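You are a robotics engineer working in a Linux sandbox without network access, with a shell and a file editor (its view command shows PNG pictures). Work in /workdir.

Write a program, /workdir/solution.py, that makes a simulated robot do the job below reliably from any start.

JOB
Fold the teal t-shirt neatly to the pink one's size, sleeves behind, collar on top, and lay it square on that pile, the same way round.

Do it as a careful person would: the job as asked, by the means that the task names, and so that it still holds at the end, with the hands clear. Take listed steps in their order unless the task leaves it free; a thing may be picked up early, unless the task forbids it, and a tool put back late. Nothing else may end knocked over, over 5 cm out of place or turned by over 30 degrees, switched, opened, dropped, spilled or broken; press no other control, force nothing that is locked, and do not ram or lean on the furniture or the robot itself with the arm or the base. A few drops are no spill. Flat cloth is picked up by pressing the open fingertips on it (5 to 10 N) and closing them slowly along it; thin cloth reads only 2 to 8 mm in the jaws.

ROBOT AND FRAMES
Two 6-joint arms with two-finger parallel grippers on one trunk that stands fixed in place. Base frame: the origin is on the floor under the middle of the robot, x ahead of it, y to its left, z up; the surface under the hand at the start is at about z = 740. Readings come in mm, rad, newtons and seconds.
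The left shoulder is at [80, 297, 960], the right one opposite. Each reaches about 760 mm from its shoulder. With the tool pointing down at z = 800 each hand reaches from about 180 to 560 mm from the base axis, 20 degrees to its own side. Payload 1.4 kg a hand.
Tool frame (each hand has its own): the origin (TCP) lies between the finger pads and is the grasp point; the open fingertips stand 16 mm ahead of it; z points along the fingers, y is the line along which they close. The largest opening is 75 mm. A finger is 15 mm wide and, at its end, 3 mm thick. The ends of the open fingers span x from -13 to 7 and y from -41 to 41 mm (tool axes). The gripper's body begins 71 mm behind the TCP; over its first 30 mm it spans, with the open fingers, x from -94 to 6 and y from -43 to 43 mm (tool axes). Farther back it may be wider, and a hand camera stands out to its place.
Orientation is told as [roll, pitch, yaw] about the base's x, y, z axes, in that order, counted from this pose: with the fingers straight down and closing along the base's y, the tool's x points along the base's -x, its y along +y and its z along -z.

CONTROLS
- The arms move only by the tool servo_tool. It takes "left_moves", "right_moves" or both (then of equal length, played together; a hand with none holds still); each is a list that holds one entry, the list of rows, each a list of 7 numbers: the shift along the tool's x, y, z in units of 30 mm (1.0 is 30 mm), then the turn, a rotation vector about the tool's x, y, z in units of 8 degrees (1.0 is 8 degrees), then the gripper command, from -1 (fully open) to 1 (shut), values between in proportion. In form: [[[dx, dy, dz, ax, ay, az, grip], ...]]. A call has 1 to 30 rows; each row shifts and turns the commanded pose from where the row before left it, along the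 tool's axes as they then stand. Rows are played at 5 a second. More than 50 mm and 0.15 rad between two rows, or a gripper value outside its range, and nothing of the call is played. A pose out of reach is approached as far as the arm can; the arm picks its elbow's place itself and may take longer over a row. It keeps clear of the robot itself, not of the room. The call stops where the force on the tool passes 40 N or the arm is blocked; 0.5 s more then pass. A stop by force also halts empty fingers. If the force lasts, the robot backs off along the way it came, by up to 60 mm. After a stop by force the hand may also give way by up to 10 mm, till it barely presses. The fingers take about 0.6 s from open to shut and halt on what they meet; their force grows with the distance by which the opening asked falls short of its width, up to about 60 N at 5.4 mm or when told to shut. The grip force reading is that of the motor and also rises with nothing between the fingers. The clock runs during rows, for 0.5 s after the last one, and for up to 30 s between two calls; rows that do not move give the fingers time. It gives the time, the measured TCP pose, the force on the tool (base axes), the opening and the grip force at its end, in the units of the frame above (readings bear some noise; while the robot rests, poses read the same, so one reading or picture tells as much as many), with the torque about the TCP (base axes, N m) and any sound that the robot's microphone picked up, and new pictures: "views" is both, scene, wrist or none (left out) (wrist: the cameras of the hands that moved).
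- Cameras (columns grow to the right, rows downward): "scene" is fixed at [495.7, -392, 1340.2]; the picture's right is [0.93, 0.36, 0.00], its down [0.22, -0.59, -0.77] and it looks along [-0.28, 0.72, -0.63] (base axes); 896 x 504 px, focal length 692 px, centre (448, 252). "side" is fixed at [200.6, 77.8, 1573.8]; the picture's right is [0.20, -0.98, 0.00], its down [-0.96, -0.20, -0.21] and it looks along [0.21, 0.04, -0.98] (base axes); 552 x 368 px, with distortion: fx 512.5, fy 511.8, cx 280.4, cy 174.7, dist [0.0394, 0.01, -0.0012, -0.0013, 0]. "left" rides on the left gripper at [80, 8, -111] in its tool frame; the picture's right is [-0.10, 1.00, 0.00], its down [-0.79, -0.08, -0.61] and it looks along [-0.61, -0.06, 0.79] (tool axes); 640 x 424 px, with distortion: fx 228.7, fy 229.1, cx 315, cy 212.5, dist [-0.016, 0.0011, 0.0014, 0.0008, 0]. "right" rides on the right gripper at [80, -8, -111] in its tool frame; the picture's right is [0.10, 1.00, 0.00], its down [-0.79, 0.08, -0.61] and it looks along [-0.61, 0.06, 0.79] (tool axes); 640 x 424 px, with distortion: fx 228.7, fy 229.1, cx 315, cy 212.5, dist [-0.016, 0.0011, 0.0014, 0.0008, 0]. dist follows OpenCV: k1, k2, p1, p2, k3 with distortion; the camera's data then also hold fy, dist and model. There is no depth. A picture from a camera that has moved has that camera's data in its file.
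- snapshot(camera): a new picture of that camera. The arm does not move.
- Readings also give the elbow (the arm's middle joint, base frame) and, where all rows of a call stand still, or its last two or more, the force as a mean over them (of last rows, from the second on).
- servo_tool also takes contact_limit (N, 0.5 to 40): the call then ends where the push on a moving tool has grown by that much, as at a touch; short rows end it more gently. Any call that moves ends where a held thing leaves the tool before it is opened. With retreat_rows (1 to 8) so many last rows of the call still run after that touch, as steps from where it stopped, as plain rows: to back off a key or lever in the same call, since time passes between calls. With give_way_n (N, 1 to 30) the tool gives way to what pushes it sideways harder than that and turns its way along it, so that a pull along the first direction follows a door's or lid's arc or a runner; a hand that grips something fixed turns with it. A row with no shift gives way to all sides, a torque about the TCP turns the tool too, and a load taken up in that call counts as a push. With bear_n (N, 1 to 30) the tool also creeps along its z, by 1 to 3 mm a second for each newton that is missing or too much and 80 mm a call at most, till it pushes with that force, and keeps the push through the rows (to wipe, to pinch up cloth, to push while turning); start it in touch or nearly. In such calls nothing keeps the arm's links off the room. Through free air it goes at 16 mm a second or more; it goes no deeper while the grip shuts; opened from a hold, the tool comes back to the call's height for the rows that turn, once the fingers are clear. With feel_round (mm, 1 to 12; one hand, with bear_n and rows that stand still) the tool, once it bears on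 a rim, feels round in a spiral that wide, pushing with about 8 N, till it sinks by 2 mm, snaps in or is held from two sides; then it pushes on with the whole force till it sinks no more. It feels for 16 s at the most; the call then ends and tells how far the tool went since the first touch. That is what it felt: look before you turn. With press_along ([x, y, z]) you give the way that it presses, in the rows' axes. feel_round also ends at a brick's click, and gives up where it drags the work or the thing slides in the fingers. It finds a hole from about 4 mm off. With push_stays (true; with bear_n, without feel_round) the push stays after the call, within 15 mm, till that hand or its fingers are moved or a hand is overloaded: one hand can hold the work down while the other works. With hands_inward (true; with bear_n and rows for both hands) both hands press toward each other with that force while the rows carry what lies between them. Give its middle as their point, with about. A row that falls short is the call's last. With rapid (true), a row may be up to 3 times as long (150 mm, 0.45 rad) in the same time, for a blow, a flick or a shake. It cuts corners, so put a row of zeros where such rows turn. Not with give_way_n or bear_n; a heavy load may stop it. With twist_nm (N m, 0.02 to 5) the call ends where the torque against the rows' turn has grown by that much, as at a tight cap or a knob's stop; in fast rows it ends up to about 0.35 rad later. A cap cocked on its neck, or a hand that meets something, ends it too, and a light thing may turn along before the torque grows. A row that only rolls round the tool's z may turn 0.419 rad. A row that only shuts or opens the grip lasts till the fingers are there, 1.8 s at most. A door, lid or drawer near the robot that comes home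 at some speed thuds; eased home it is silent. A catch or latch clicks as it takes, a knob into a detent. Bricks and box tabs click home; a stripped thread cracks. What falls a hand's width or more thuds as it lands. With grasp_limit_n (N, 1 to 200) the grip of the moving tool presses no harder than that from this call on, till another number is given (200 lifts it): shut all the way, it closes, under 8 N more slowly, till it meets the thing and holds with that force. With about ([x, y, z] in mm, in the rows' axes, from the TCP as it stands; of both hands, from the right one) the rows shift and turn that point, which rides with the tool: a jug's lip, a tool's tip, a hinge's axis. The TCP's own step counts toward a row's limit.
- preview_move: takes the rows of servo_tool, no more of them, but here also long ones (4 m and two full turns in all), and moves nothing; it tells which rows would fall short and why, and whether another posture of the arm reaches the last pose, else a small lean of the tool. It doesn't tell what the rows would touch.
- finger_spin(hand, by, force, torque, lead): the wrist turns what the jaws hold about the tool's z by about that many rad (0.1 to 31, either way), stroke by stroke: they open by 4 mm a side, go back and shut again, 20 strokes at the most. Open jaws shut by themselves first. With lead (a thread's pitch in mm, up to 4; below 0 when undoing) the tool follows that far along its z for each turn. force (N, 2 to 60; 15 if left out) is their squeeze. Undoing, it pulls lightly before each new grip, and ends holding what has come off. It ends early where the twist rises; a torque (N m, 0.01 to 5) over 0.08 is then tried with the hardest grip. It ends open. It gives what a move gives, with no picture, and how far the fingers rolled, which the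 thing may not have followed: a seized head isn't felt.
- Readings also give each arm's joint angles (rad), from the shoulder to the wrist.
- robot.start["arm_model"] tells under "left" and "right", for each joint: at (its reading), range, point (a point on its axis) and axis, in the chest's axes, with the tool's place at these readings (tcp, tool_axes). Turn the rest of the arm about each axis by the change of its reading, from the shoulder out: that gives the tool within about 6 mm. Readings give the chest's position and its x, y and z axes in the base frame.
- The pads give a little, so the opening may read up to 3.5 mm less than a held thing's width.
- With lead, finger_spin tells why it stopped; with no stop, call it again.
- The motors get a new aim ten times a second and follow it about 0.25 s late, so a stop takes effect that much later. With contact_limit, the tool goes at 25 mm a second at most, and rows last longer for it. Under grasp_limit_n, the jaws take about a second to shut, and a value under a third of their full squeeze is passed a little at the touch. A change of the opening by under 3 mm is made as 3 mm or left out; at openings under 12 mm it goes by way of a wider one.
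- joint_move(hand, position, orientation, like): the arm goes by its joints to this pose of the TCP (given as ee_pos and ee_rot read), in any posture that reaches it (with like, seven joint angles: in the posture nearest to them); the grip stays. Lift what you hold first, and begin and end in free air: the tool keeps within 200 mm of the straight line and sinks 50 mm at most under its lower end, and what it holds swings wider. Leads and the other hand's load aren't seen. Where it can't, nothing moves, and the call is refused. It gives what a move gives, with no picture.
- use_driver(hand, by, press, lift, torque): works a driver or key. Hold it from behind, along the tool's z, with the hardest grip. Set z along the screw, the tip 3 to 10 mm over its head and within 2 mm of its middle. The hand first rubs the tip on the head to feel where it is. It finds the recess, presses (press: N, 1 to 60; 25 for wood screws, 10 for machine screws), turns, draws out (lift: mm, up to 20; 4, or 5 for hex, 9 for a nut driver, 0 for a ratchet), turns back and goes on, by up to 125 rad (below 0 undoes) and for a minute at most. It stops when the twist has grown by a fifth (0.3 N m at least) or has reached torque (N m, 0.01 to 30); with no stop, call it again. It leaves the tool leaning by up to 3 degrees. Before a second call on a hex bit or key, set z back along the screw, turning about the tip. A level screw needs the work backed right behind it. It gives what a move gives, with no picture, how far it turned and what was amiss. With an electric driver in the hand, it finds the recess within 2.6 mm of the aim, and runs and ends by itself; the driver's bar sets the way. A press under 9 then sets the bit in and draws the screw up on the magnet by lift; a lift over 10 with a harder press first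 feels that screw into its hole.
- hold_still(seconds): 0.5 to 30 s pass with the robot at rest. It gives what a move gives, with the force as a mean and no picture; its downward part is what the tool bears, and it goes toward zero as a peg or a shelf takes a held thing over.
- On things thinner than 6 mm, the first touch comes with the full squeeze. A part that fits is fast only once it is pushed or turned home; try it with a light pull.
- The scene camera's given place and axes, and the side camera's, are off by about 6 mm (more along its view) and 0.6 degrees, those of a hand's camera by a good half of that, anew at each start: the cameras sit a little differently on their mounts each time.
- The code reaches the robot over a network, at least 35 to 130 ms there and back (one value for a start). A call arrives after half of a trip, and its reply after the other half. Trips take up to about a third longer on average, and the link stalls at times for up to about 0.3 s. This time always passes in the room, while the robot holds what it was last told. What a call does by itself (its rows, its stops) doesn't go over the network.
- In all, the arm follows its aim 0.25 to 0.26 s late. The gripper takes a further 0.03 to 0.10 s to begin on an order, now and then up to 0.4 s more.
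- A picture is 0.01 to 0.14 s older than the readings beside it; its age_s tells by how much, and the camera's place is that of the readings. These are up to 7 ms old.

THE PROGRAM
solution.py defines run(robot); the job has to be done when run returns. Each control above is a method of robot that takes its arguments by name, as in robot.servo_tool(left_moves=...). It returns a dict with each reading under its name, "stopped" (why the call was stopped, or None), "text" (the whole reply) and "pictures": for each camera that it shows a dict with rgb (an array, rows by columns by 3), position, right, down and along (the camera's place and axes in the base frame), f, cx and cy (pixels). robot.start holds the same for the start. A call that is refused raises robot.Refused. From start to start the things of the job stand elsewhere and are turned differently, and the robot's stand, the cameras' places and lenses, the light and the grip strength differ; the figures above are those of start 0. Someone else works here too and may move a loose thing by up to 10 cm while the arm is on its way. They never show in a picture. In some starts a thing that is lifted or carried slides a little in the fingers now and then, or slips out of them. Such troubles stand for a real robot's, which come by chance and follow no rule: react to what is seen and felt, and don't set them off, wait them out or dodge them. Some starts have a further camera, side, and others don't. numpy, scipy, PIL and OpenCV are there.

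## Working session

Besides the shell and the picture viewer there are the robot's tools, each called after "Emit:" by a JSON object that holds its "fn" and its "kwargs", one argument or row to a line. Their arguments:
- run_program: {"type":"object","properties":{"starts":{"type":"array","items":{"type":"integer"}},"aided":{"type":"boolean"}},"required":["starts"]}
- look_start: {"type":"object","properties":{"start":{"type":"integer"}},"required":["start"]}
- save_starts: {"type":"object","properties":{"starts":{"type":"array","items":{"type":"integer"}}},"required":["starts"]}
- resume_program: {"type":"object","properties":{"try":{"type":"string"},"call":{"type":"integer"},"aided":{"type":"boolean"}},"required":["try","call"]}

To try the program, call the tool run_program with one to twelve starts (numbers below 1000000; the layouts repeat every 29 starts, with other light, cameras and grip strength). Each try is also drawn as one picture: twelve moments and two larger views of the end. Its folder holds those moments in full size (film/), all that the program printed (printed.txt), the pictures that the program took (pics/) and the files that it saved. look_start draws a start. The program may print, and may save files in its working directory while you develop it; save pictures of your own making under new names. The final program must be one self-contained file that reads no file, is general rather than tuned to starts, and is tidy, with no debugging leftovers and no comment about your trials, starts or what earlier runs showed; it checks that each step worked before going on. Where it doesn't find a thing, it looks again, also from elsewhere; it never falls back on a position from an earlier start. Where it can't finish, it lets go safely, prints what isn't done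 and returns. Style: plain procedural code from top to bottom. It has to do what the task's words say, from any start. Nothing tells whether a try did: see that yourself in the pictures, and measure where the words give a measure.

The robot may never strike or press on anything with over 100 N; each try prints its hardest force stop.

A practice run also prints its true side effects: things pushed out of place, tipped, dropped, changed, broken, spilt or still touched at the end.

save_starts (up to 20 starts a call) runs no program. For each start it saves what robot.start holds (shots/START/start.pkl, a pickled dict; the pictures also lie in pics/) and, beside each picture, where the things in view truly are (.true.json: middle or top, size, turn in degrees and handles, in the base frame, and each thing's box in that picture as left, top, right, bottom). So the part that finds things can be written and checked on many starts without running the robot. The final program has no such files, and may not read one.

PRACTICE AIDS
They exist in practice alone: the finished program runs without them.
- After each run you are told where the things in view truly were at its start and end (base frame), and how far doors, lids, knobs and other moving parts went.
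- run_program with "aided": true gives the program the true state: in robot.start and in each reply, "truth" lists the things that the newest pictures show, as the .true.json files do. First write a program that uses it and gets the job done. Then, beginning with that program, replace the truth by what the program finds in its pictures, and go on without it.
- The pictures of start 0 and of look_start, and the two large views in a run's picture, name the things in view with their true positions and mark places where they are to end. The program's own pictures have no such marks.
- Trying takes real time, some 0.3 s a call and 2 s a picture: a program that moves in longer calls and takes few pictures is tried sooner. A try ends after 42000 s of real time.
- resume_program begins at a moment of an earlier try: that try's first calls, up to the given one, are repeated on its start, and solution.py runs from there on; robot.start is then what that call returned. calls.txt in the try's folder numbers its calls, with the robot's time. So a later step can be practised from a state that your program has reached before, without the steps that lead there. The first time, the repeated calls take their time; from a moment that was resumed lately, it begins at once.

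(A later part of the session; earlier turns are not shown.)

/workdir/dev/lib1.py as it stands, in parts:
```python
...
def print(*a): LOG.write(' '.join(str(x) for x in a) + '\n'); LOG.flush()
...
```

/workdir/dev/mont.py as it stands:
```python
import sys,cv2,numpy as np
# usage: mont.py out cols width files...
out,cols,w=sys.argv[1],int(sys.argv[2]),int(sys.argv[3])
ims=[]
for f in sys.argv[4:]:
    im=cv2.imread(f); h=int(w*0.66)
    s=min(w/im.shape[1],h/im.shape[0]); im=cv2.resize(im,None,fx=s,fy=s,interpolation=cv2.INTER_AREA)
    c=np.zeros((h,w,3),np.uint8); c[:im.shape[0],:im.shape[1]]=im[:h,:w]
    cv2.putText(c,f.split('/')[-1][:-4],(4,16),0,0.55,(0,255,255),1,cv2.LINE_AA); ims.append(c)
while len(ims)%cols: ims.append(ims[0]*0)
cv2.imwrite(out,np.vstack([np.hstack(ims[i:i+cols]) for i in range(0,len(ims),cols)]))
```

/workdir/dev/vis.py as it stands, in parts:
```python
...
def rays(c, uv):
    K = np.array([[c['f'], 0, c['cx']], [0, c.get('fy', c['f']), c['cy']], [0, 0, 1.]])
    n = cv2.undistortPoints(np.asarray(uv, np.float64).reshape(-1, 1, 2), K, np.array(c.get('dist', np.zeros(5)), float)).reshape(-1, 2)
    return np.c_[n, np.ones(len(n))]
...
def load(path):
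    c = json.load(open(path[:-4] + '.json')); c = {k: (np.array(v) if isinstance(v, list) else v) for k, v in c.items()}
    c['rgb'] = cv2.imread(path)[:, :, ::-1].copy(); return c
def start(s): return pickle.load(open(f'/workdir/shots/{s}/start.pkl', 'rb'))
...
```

View /tmp/m1.png

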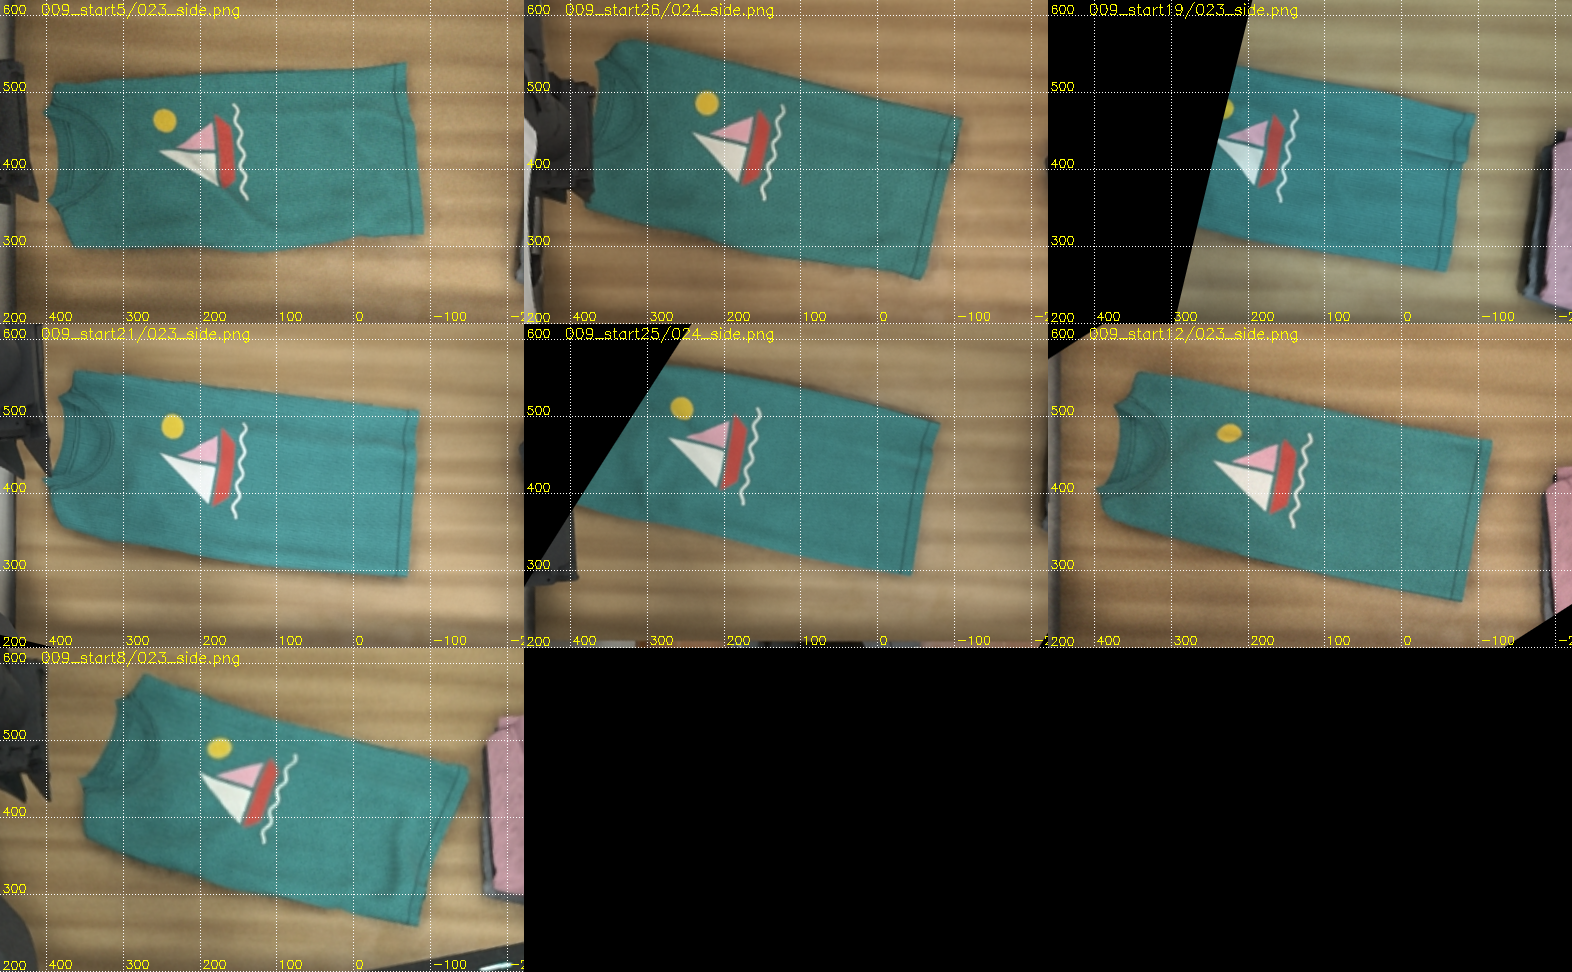

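View /tmp/m2.png

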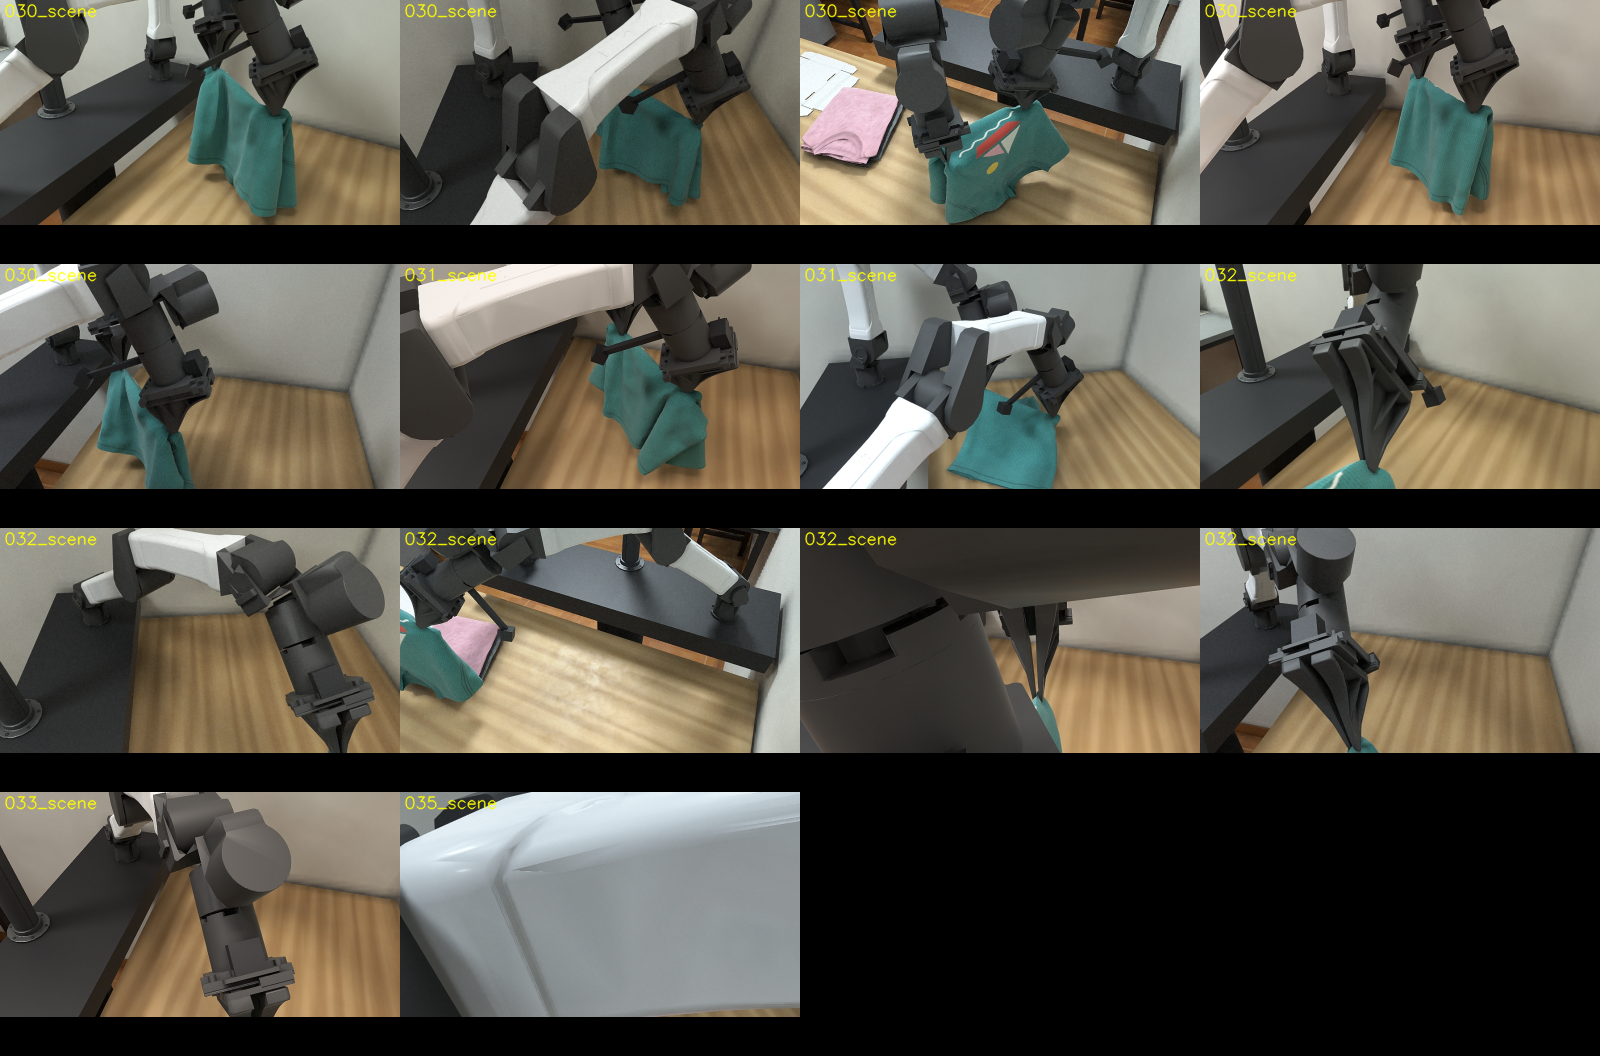

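```bash
cd /workdir; python3 dev/mont.py /tmp/m2.png 4 400 runs/009_start12/pics/0{26,30,32,34}_left.png runs/009_start12/pics/0{26,30,32,34}_right.png runs/009_start8/pics/0{26,30,32,34}_left.png runs/009_start8/pics/0{26,30,32,34}_right.png runs/009_start5/pics/0{30,32,34}_right.png runs/009_start5/pics/032_left.png; for s in 18 13 15 28 3; do grep TRIAL runs/009_start$s/log.txt | sed 's/np.int64//g;s/np.float64//g'; done; for s in 5 26 19 21 25 12 8; do grep -E "C (down|press|shut)" runs/009_start$s/log.txt | cut -c1-130; done
```

```text
TRIAL 42.0 5 4.0 [(-10.0, 27, 3.6, 20.8), (10.0, 27, 3.1, 21.2)]
TRIAL 42.0 5 8.0 [((80), 25.0, 2.9, 52.2), ((80), 25.0, 4.0, 17.4)]
TRIAL 42.0 5 4.0 [((0), 0.0, 3.4, 23.6), ((0), 0.0, 3.8, 32.5)]
TRIAL 42.0 5 8.0 [(-10.0, 27, 2.7, 51.9), (10.0, 27, 4.2, 19.3)]
TRIAL 34.0 8 8.0 [((80), 25.0, 4.6, 11.4), ((80), 25.0, 4.2, 51.9)]
TRIAL 26.0 5 8.0 [((0), 0.0, 1.7, 29.6), ((80), 0.0, 0.0, 0.0)]
TRIAL 34.0 8 4.0 [(-10.0, 27, 2.9, 52.8), (10.0, 27, 2.6, 53.2)]
TRIAL 26.0 8 4.0 [((0), 0.0, 1.0, 53.1), ((0), 0.0, 2.0, 52.8)]
TRIAL 26.0 5 8.0 [((80), 0.0, 3.6, 17.1), ((0), 0.0, 1.5, 48.6)]
TRIAL 50.0 5 8.0 [(-10.0, 27, 3.7, 15.4), (10.0, 27, 3.6, 40.2)]
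TRIAL 42.0 8 8.0 [((0), 0.0, 3.2, 41.1), ((80), 0.0, 3.2, 53.0)]
TRIAL 34.0 5 4.0 [((0), 25.0, 2.7, 21.6), ((80), 25.0, 2.9, 24.6)]
TRIAL 34.0 5 4.0 [(-10.0, 27, 2.9, 55.8), (10.0, 27, 3.2, 24.7)]
TRIAL 42.0 8 8.0 [((80), 0.0, 3.5, 41.5), ((80), 0.0, 3.4, 25.5)]
TRIAL 50.0 5 8.0 [((80), 0.0, 3.0, 56.1), ((0), 0.0, 3.4, 24.3)]
TRIAL 50.0 8 4.0 [(-10.0, 27, 3.2, 55.8), (10.0, 27, 3.4, 55.6)]
TRIAL 50.0 8 4.0 [((80), 0.0, 6.2, 37.1), ((0), 0.0, 3.7, 56.5)]
TRIAL 50.0 5 4.0 [((0), 0.0, 3.4, 16.4), ((0), 0.0, 3.5, 20.4)]
TRIAL 50.0 5 4.0 [(-10.0, 27, 3.2, 37.6), (10.0, 27, 3.0, 32.0)]
TRIAL 50.0 8 8.0 [((0), 25.0, 3.2, 47.3), ((80), 25.0, 3.6, 16.3)]
TRIAL 34.0 8 4.0 [((80), 0.0, 2.0, 33.9), ((80), 0.0, 3.4, 50.8)]
TRIAL 26.0 5 4.0 [(-10.0, 27, 3.2, 18.9), (10.0, 27, 2.4, 50.0)]
TRIAL 50.0 5 4.0 [((0), 25.0, 2.8, 50.6), ((0), 25.0, 3.0, 35.1)]
TRIAL 50.0 8 4.0 [((0), 0.0, 3.2, 51.0), ((0), 0.0, 2.8, 38.7)]
TRIAL 34.0 5 8.0 [(-10.0, 27, 2.2, 58.0), (10.0, 27, 3.0, 39.6)]
TRIAL 26.0 5 8.0 [((80), 25.0, 3.0, 20.3), ((0), 25.0, 0.0, 0.2)]
TRIAL 42.0 5 4.0 [((0), 0.0, 3.0, 44.4), ((80), 0.0, 3.7, 36.1)]
TRIAL 50.0 8 8.0 [(-10.0, 27, 3.8, 43.6), (10.0, 27, 3.4, 48.0)]
TRIAL 26.0 8 8.0 [((80), 0.0, 0.0, 0.0), ((80), 0.0, 2.6, 12.6)]
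TRIAL 42.0 8 8.0 [((80), 25.0, 1.8, 57.9), ((80), 25.0, 3.2, 57.8)]
 22 C down    t=49.1 l [327.8 138.4 760. ] [  0. -30. -40.] F [-2.  2.  1.] w 42.6 0.1 
 22 C down    t=49.1 r [497.5 139.8 759.2] [  1. -31.  30.] F [ 4.  4. -1.] w 41.8 0.1 
 23 C press   t=51.4 l [335.5 133.5 750.3] [  1. -31. -40.] F [-3.  2.  8.] w 42.2 0.0 
 23 C press   t=51.4 r [503.2 144.6 749.5] [  2. -32.  29.] F [0. 2. 3.] w 42.2 0.6 
 24 C shut    t=60.8 l [352.3 124.6 750.1] [  2. -35. -41.] F [-1.  0.  9.] w 3.0 51.9 
 24 C shut    t=60.8 r [522.  159.1 747.4] [  3. -37.  28.] F [-0. -1.  8.] w 3.4 44.2 
 22 C down    t=52.6 l [340.3 156.7 761.1] [  0. -28. -38.] F [-3.  2.  2.] w 42.1 0.1 
 22 C down    t=52.6 r [505.8 111.7 762.7] [  3. -31.   3.] F [2. 2. 1.] w 42.1 0.1 
 23 C press   t=54.9 l [347.7 153.4 748.1] [  0. -29. -38.] F [-1.  1.  6.] w 42.1 0.0 
 23 C press   t=54.9 r [510.7 117.1 752.4] [  4. -32.   3.] F [-7. -7.  3.] w 42.1 0.1 
 24 C shut    t=58.0 l [360.  147.4 750.7] [  1. -32. -38.] F [-3.  0.  0.] w 8.2 0.5 stopped in row 6 (left hand): the held thing
 24 C shut    t=58.0 r [524.7 125.  757. ] [  6. -35.   1.] F [ 1.  1. -0.] w 7.8 1.2 stopped in row 6 (left hand): the held thing
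 22 C down    t=47.1 l [346.1 148.4 760.4] [  0. -28. -38.] F [-1.  2.  1.] w 41.8 0.0 
 22 C down    t=47.1 r [513.1 111.5 759. ] [  5. -33.   2.] F [2. 1. 0.] w 42.3 0.0 
 23 C press   t=49.3 l [351.9 146.4 751.9] [  0. -29. -38.] F [-2.  2.  8.] w 41.8 0.1 
 23 C press   t=49.3 r [519.9 118.6 751.2] [  6. -35.   2.] F [-2. -2.  3.] w 42.3 0.1 
 24 C shut    t=53.3 l [361.4 141.4 752.2] [  1. -31. -38.] F [-1.  2.  8.] w 2.6 33.3 
 24 C shut    t=53.3 r [531.5 129.5 751.1] [  9. -37.  -0.] F [-3. -2.  6.] w 2.7 37.7 
 22 C down    t=47.8 l [341.4 148.2 761.8] [ -0. -28. -60.] F [ 0. -0.  3.] w 42.3 0.1 
 22 C down    t=47.8 r [508.9 126.4 761.6] [ -1. -33.  51.] F [ 1.  2. -1.] w 42.3 0.1 
 23 C press   t=50.0 l [347.3 144.4 750.5] [  1. -29. -60.] F [-2.  1.  6.] w 42.3 0.1 
 23 C press   t=50.0 r [517.6 131.9 755.7] [ -1. -35.  51.] F [-3. -3.  3.] w 42.3 0.0 
 24 C shut    t=64.2 l [365.8 136.5 750.3] [  4. -32. -62.] F [-1.  2. 10.] w 2.4 50.5 
 24 C shut    t=64.2 r [535.4 154.3 755.3] [ -1. -41.  51.] F [-4. -3.  9.] w 3.8 37.4 
 22 C down    t=54.2 l [347.7 170.1 760.4] [ -0. -28. -40.] F [-2.  1.  2.] w 41.6 0.0 
 22 C down    t=54.2 r [520.3 132.9 760.2] [  4. -36.  13.] F [ 7.  7. -2.] w 42.1 0.1 
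 23 C press   t=56.4 l [355.1 168.1 750.2] [  1. -29. -40.] F [-1. -0.  7.] w 41.6 0.1 
 23 C press   t=56.4 r [527.2 137.6 749.5] [  5. -37.  12.] F [-4. -5.  4.] w 42.1 0.5 
 24 C shut    t=70.2 l [372.2 163.4 750. ] [  3. -33. -41.] F [-2. -0.  9.] w 3.9 31.0 
 24 C shut    t=70.2 r [554.7 162.2 746.4] [ 10. -44.   8.] F [-2. -3.  8.] w 3.1 20.7 
 22 C down    t=48.9 l [324.2 139.5 761.1] [ -0. -28. -40.] F [ 2. -1. -0.] w 41.7 0.0 
 22 C down    t=48.9 r [477.6 108.6 762.5] [  0. -28.  20.] F [1. 1. 0.] w 42.0 0.1 
 23 C press   t=51.2 l [331.3 135.7 748. ] [  0. -30. -40.] F [-1.  0.  7.] w 41.7 0.1 
 23 C press   t=51.2 r [479.  111.3 745.2] [  0. -29.  20.] F [-2. -2.  3.] w 42.0 0.2 
 24 C shut    t=64.4 l [345.8 127.2 747.5] [  1. -33. -41.] F [-0.  0. 10.] w 3.9 60.4 
 24 C shut    t=64.4 r [499.1 129.  742.4] [  3. -35.  18.] F [-1. -1.  9.] w 5.1 37.9 
 22 C down    t=49.0 l [337.8 118.5 760.7] [  0. -28. -40.] F [-2.  2.  1.] w 42.3 0.1 
 22 C down    t=49.0 r [510.7  59.5 754.3] [ -1. -27.  12.] F [-2. -3.  0.] w 42.0 0.1 
 23 C press   t=51.2 l [343.  115.6 740.4] [  0. -29. -40.] F [-1.  1.  5.] w 42.3 0.2 
 23 C press   t=51.2 r [517.5  65.7 750.8] [  1. -29.  12.] F [-1. -0.  3.] w 42.0 0.0 
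 24 C shut    t=64.7 l [363.3 103.3 739.1] [  1. -34. -41.] F [-1.  1.  8.] w 2.9 56.2 
 24 C shut    t=64.7 r [536.4  83.9 749.6] [  4. -34.  10.] F [-0.  0.  8.] w 2.6 56.0 
```

View /tmp/m2.png

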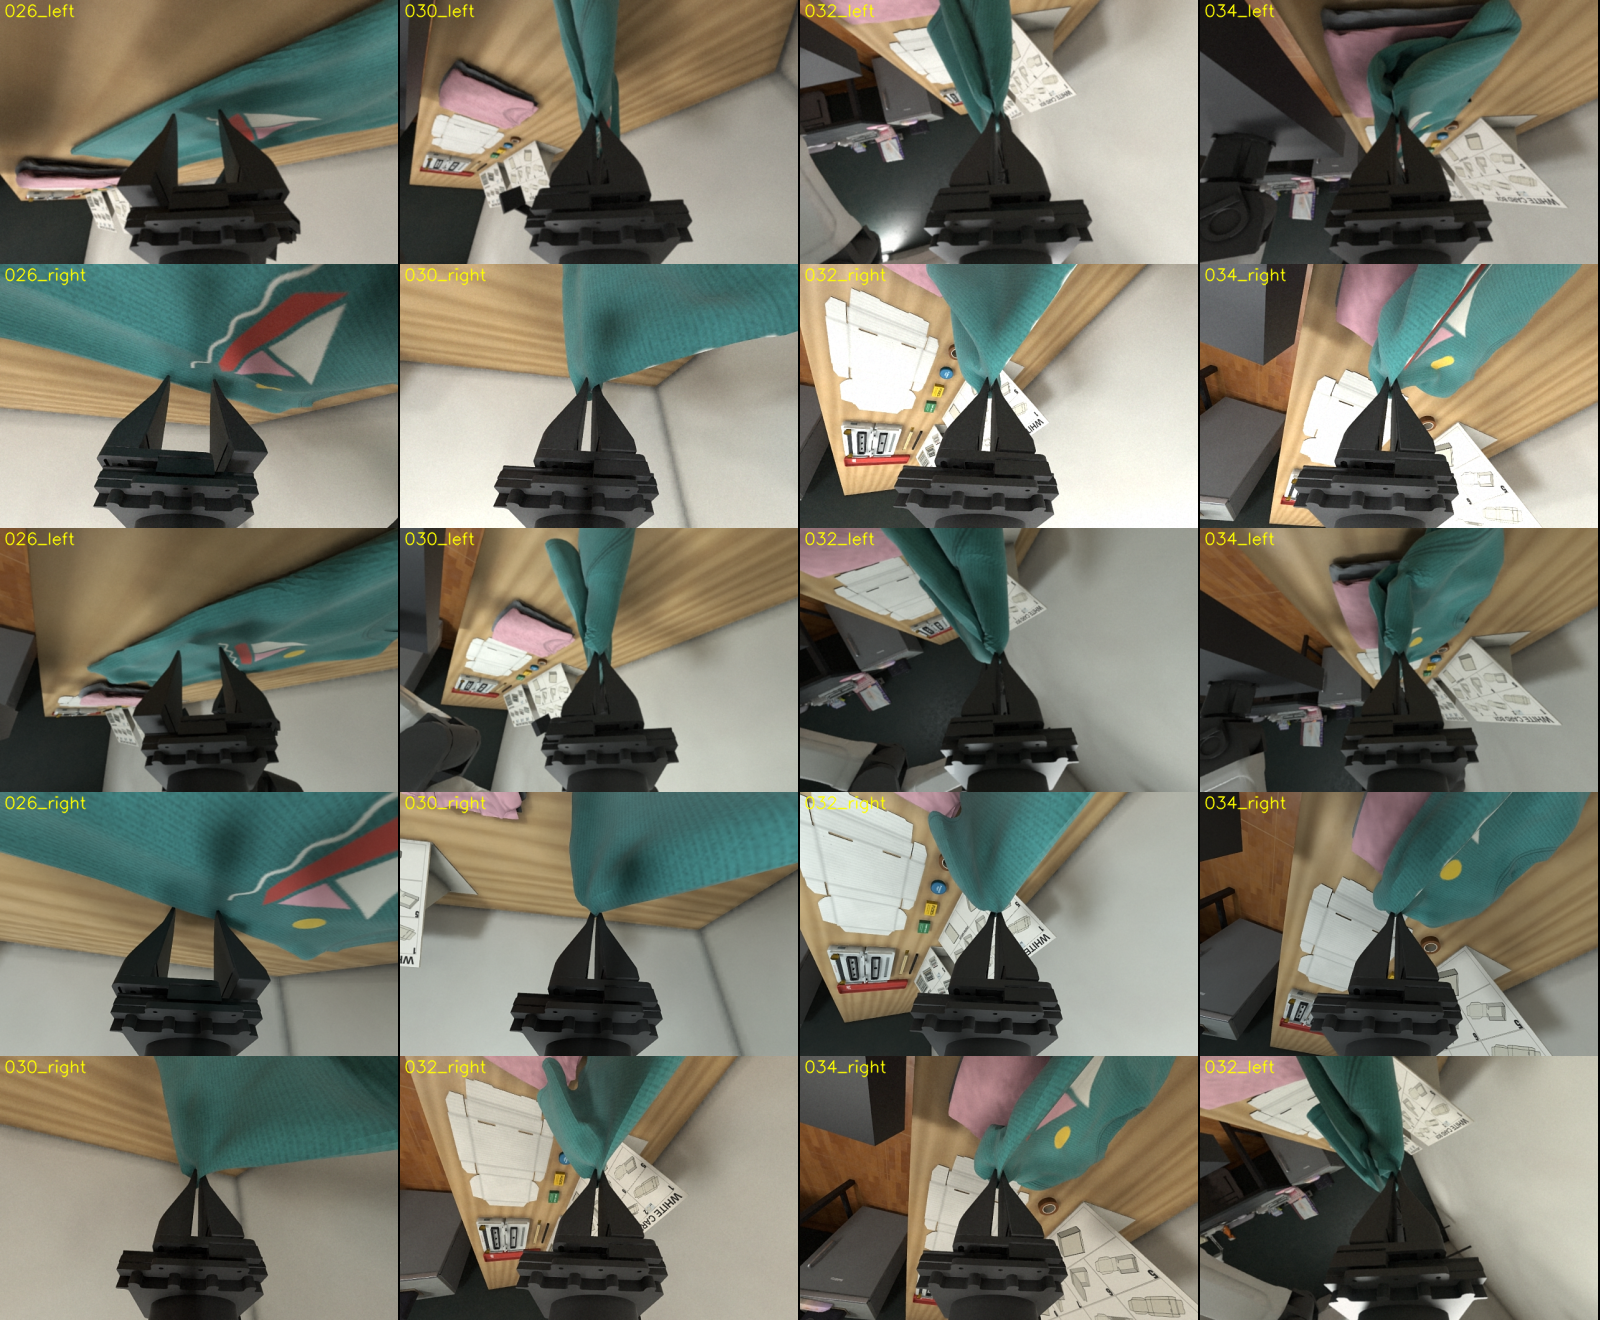

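```bash
cd /workdir; cat dev/t3.py; cat runs/009_start18/pics/002_left.json; echo; head -c 1500 runs/009_start18/calls.txt; head -12 runs/009_start18/log.txt; ls runs/009_start18/pics | head -20; python3 -c "
import pickle; s=pickle.load(open('shots/18/start.pkl','rb')); print(s.keys()); import pprint; pprint.pprint(s['arm_model']['right'])"
```

```text
from vis import *
from scipy.optimize import least_squares
from scipy.spatial import cKDTree
np.set_printoptions(precision=1,suppress=True)
def moved(c,x,piv):
    R=Rot.from_rotvec(np.radians(x[:3])).as_matrix(); d=dict(c)
    for k in('right','down','along'): d[k]=R@c[k]
    d['position']=piv+R@(c['position']-piv)+x[3:]; return d
for s in range(0,29,2):
    d=start(s); P=true_outline(truth(s)['teal t-shirt'])
    line='%2d'%s
    for h in('left','right'):
        c=d['pictures'][h]; e=wood_edge(c['rgb']); piv=np.array(d[h+'_ee_pos'])
        def res(x):
            return np.r_[cKDTree(project(moved(c,x,piv),P)).query(e)[0], x[3:]/10]
        x=np.zeros(6)
        for fs in (20,5,1): x=least_squares(res,x,loss='soft_l1' if fs>1 else 'cauchy',f_scale=fs,diff_step=None,x_scale=[1,1,1,5,5,5]).x
        line+='  %s rot %-18s tcp %-20s res %.1f'%(h[0],x[:3],x[3:],np.median(res(x)))
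    print(line)
{"position": [189.5, 193.2, 1005.6], "right": [-0.273, 0.9614, 0.034], "down": [0.5753, 0.1348, 0.8067], "along": [0.771, 0.2398, -0.59], "f": 228.7, "cx": 315.0, "cy": 212.5, "fy": 229.1, "dist": [-0.016, 0.0011, 0.0014, 0.0008, 0], "model": "radial", "age_s": 0.03}
1 2.0 s servo_tool
2 4.3 s servo_tool
3 7.7 s servo_tool
4 9.3 s servo_tool
5 13.2 s servo_tool
6 16.4 s servo_tool
7 18.6 s servo_tool
8 20.9 s servo_tool
9 23.9 s servo_tool
10 26.7 s servo_tool
11 30.7 s servo_tool
12 34.7 s servo_tool
13 38.9 s servo_tool
14 43.0 s servo_tool
15 45.4 s servo_tool
16 48.2 s servo_tool
17 51.0 s servo_tool
18 53.3 s servo_tool
19 62.4 s servo_tool
20 63.6 s servo_tool
21 65.0 s servo_tool
22 68.5 s servo_tool
23 71.2 s servo_tool
24 78.8 s servo_tool
25 79.9 s servo_tool
26 81.3 s servo_tool
27 84.9 s servo_tool
28 88.0 s servo_tool
29 97.1 s servo_tool
30 98.3 s servo_tool
31 99.9 s servo_tool
32 101.8 s servo_tool
33 104.6 s servo_tool
34 116.8 s servo_tool
35 117.9 s servo_tool
36 119.3 s servo_tool
37 122.9 s servo_tool
38 125.0 s servo_tool
39 132.8 s servo_tool
40 134.2 s servo_tool
41 135.5 s servo_tool
42 138.9 s servo_tool
43 141.1 s servo_tool
44 147.8 s servo_tool
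45 149.0 s servo_tool
46 150.4 s servo_tool
  1 view      t=2.0 l [429.8 256.  912.9] [ 0. -1. -5.] F [-0.  0. -2.] w 75.0 0.1 
  1 view      t=2.0 r [267.  -63.4 929.1] [ -0. -20.  25.] F [ 1.  1. -0.] w 75.0 0.0 
  2 view      t=4.3 l [297.4 227.6 906.1] [  0. -16.  21.] F [0. 1. 1.] w 75.0 0.1 
  2 view      t=4.3 r [376.3 -44.7 877.1] [-1. -9. 75.] F [-2.  0. -0.] w 75.0 0.0 
  3 view      t=7.7 l [448.5 274.5 815.3] [  1. -24. -66.] F [-3. -1.  0.] w 75.0 0.0 
  3 view      t=7.7 r [454.3 -84.7 875.5] [  0. -16.  40.] F [-6. -2. -2.] w 75.0 0.1 
  4 view      t=9.3 l [485.6 260.8 824. ] [ -0. -22. -50.] F [-1. -0.  1.] w 75.0 0.1 
  4 view      t=9.3 r [ 416.4 -114.6  795.2] [-0.  3. 36.] F [2. 1. 0.] w 75.0 0.1 
  5 view      t=13.2 l [272.  217.2 806. ] [ 1.  5. 46.] F [ 1.  0. -1.] w 75.0 0.1 
  5 view      t=13.2 r [ 513.5 -133.   835.6] [  0. -34.  60.] F [-5. -1.  1.] w 75.0 0.0 
  6 view      t=16.4 l [485.9 256.  872.5] [  1. -16. -32.] F [-2.  0.  0.] w 75.0 0.1 
  6 view      t=16.4 r [ 333.8 -139.7  977.2] [  0. -15.  33.] F [-0.  0. -0.] w 75.0 0.0 
000_left.json
000_left.png
000_right.json
000_right.png
000_scene.json
000_scene.png
000_side.json
000_side.png
001_left.json
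001_left.png
001_right.json
001_right.png
002_left.json
002_left.png
002_right.json
002_right.png
003_left.json
003_left.png
003_right.json
003_right.png
dict_keys(['stopped', 'text', 'clock', 'left_ee_pos', 'left_ee_rot', 'left_ft_force', 'left_torque', 'left_grip_width', 'left_grasp_force', 'left_joint angles', 'left_elbow', 'right_ee_pos', 'right_ee_rot', 'right_ft_force', 'right_torque', 'right_grip_width', 'right_grasp_force', 'right_joint angles', 'right_elbow', 'chest position', 'chest axes', 'pictures', 'arm_model'])
{'at': [0.84038, 0.4379, 0.0, 1.39888, 1.29975, 1.56416, 0.83863],
 'axis': [[0.0, 0.0, 1.0],
          [-0.7449, 0.6672, 0.0],
          [0.0, 0.0, 0.0],
          [-0.7449, 0.6672, 0.0],
          [-0.7449, 0.6672, 0.0],
          [-0.6672, -0.7449, -0.0051],
          [-0.0016, 0.0082, -1.0]],
 'point': [[60.0, -300.0, -40.9],
           [73.3, -285.1, 0.0],
           [73.3, -285.1, 0.0],
           [148.0, -201.7, 239.1],
           [316.2, -13.9, 232.6],
           [342.9, 15.8, 158.8],
           [316.5, -13.3, 123.3]],
 'range': [[-2.58309, 3.01942],
           [-1.53589, 2.05949],
           [0.0, 0.0],
           [0.03491, 3.05433],
           [-1.53589, 1.53589],
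           [0.03491, 3.10669],
           [-2.05949, 2.05949]],
 'slides': [False, False, False, False, False, False, False],
 'tcp': [272.3, -12.3, -7.6],
 'tool_axes': [[-1.0, -0.0018, 0.0016],
               [-0.0018, 1.0, 0.0082],
               [-0.0016, 0.0082, -1.0]]}
```

```bash
cd /workdir; cat dev/kin.py | head -80; cat dev/clear.py; cat dev/dry2.py
```

```text
SIDE = {'left': 1.0, 'right': -1.0}
def ik(h, p, R):
    """Joint angles (turn, shoulder, elbow, wrist pitch, wrist side, roll), wrist point; None if too far."""
    z, x = R[:, 2], R[:, 0]
    w = p - 166 * z - 44 * x - [60, 300 * SIDE[h], 960]
    q1 = np.arctan2(w[1], w[0]); e = np.array([np.cos(q1), np.sin(q1), 0]); a = np.array([-e[1], e[0], 0])
    q5 = np.arcsin(np.clip(z @ a, -1, 1)); pitch = np.arctan2(z @ e, z[2]) % (2 * np.pi)
    r, up = w @ e - 20 - 74 * np.sin(pitch), w[2] - 74 * np.cos(pitch)
    d = np.hypot(r, up); c = (d * d - 264 ** 2 - 252.3 ** 2) / (2 * 264 * 252.3)
    if abs(c) > 1: return None
    bend = np.arccos(c); q2 = np.arctan2(r, up) - np.arctan2(252.3 * np.sin(bend), 264 + 252.3 * c)
    q3 = bend + 0.24; q4 = pitch - q2 - q3
    b = np.cos(pitch) * e - np.sin(pitch) * np.array([0, 0, 1.])
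    q6 = np.arctan2(np.cross(b, x) @ z, b @ x)
    return np.array([q1, q2, q3, q4, q5, q6])
def margin(h, p, R):
    q = ik(h, p, R)
    if q is None: return -1.0
    return min(q[2] - 0.5, 3.0 - q[2], 1.5 - abs(q[3]), 1.45 - abs(q[4]), 2.0 - abs(q[5]), 2.0 - q[1])
def leaned(yaw, lean, toward):
    """Tool with that yaw, its fingers leaning by lean degrees toward the compass direction toward."""
    t = np.radians(toward)
    return Rot.from_rotvec(np.radians(lean) * np.array([np.sin(t), -np.cos(t), 0])).as_matrix() @ ori(yaw)
def radial(h, p): return np.degrees(np.arctan2(p[1] - 300 * SIDE[h], p[0] - 60))
# rough clearance model fitted to preview_move replies (dev only)
def _frames(h,p,R):
    q=ik(h,p,R)
    if q is None: return None,None
    e=np.array([np.cos(q[0]),np.sin(q[0]),0]); up=np.array([0,0,1.]); d=lambda a: e*np.sin(a)+up*np.cos(a)
    S=np.array([60,300*SIDE[h],960.])+20*e; E=S+264*d(q[1]); W=E+252.3*d(q[1]+q[2]-0.24); pitch=q[1]+q[2]+q[3]
    V=W+74*d(pitch); b=d(pitch-np.pi/2); E2=E+60*d(q[1]+q[2]-np.pi/2)
    lin=lambda a,b,n:[a+(b-a)*t for t in np.linspace(0,1,n)]
    T=lambda x,y,z:p+R@np.array([x,y*SIDE[h],z])
    g=[lin(S,E,6),lin(E2,W,7),lin(W,V,3),[V+b*40],[V+b*65],lin(T(-44,0,-166),T(-44,0,-110),3),
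       [T(-75,20,-85),T(-75,-20,-85)],[T(-10,25,-85),T(-10,-25,-85)],[T(80,8,-111)],[T(20,8,-115),T(50,8,-113)],[T(0,0,0),T(-10,0,-30)],[T(-40,0,-60)]]
    return np.array([x for a in g for x in a]),np.array([i for i,a in enumerate(g) for x in a])
_RA=np.array([48.9,52.1,36,35,34.1,32,18,20.5,10,15.8,8,14.8]); _RP=np.array([45,40,40,35,30,40,30.7,22.4,6,6.9,30,22.4])
def arm_gap(l,r):
    a,G=_frames('left',*l); b,_=_frames('right',*r)
    if a is None or b is None: return -99
    return (np.linalg.norm(a[:,None]-b[None],axis=2)-_RA[G][:,None]-_RA[G][None]).min()
def body_gap(h,p,R):
    P,G=_frames(h,p,R)
    if P is None: return -99
    d=np.stack([P[:,0]-181.4,P[:,2]-865],-1); box=np.linalg.norm(np.maximum(d,0),axis=-1)+np.minimum(d.max(-1),0)-_RP[G]
    mount=np.where(P[:,2]<1000,np.hypot(P[:,0]-60,np.abs(P[:,1])-300)-70-_RP[G],99)
    return min(box[G>1].min(),mount[G>1].min())
def wall_y(h,p,R):
    P,G=_frames(h,p,R)
    return 999 if P is None else (P[:,1]+np.maximum(_RA,22)[G])[G>0].max()
"""Kinematic dry run: row limits, reach, rough clearance."""
import sys, os, pickle, json, numpy as np
from scipy.spatial.transform import Rotation as Rot
os.environ['DRY']=sys.argv[1]
ns={}; exec(open('/workdir/solution.py').read(), ns)
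k={}
for f in ('base','kin','clear'): exec(open(f'/workdir/dev/{f}.py').read(),k)
class Fake:
    Refused=RuntimeError
    def __init__(s,n):
        s.start=pickle.load(open(f'/workdir/shots/{n}/start.pkl','rb')); s.start['truth']=json.load(open(f'/workdir/shots/{n}/pics/000_right.true.json'))['things']; s.r=dict(s.start); s.r['text']=''
        s.t=[t for t in s.start['truth'] if 'teal' in t['name']][0]
    def snapshot(s,camera): return s.r
    def check(s,rig,tag,path):
        n=len(list(path.values())[0][0]); P={h:[(t-16*R[:,2],R) for t,R in zip(*path[h])] if h in path else [k['pose'](s.r,h)]*n for h in ('left','right')}
        g=[k['arm_gap'](a,b) for a,b in zip(P['left'],P['right'])]; m={h[0]:round(min(k['margin'](h,*x) for x in P[h]),2) for h in path}; b={h[0]:round(min(k['body_gap'](h,*x) for x in P[h])) for h in path}
        w=max(k['wall_y']('left',*x) for x in P['left']); lean={h[0]:round(np.degrees(np.arccos(np.clip(-P[h][-1][1][2,2],-1,1)))) for h in path}
        bad=min(g)<15 or min(m.values())<-0.01 or min(b.values())<0 or w>410
        if bad or len(sys.argv)>2: print('%-8s rows %d gap %.0f@%d'%(tag,n,min(g),np.argmin(g)),'margin',{a:float(x) for a,x in m.items()},'body',b,'wall %.0f'%w,'lean',lean,'<<<' if bad else '')
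        if tag=='A1 pull': s.t.update(own_corners=[[0,0,0],[0,0,0],[535,-200,742],[0,0,0]],neck=[595,72,742])
        if tag=='park':
            V=ns['VAR'][int(sys.argv[1])]; f=ns['frame'](V['c'],V['phi']); s.t.update(own_corners=[[*f(-242,30),0],[*f(-242,-30),0],[0,0,0],[0,0,0]],neck=[*f(242,0),0])
    def servo_tool(s,**kw):
        r=dict(s.r)
        for h in('left','right'):
            if h+'_moves' not in kw: continue
            rows=np.array(kw[h+'_moves'][0]); assert len(rows)<=30
            p,R=k['pose'](r,h)
            for row in rows:
                assert np.linalg.norm(row[:3])*30<=50 and np.linalg.norm(row[3:6])*np.radians(8)<=0.15, row
                p=p+R@row[:3]*30; R=R@Rot.from_rotvec(row[3:6]*np.radians(8)).as_matrix()
            if 'bear_n' in kw: p[2]=742-16*R[2,2]
            r[h+'_ee_pos']=p.tolist(); r[h+'_ee_rot']=Rot.from_matrix(R@k['R0']).as_euler('xyz').tolist(); r[h+'_grip_width']=max(2.5,(1-row[6])*37.5)
        r['clock']+=len(rows)*0.2+0.6; s.r=r; return r
f=Fake(int(sys.argv[1])%29); ns['run'](f); print(sys.argv[1],'time %.0f'%f.r['clock'])
```

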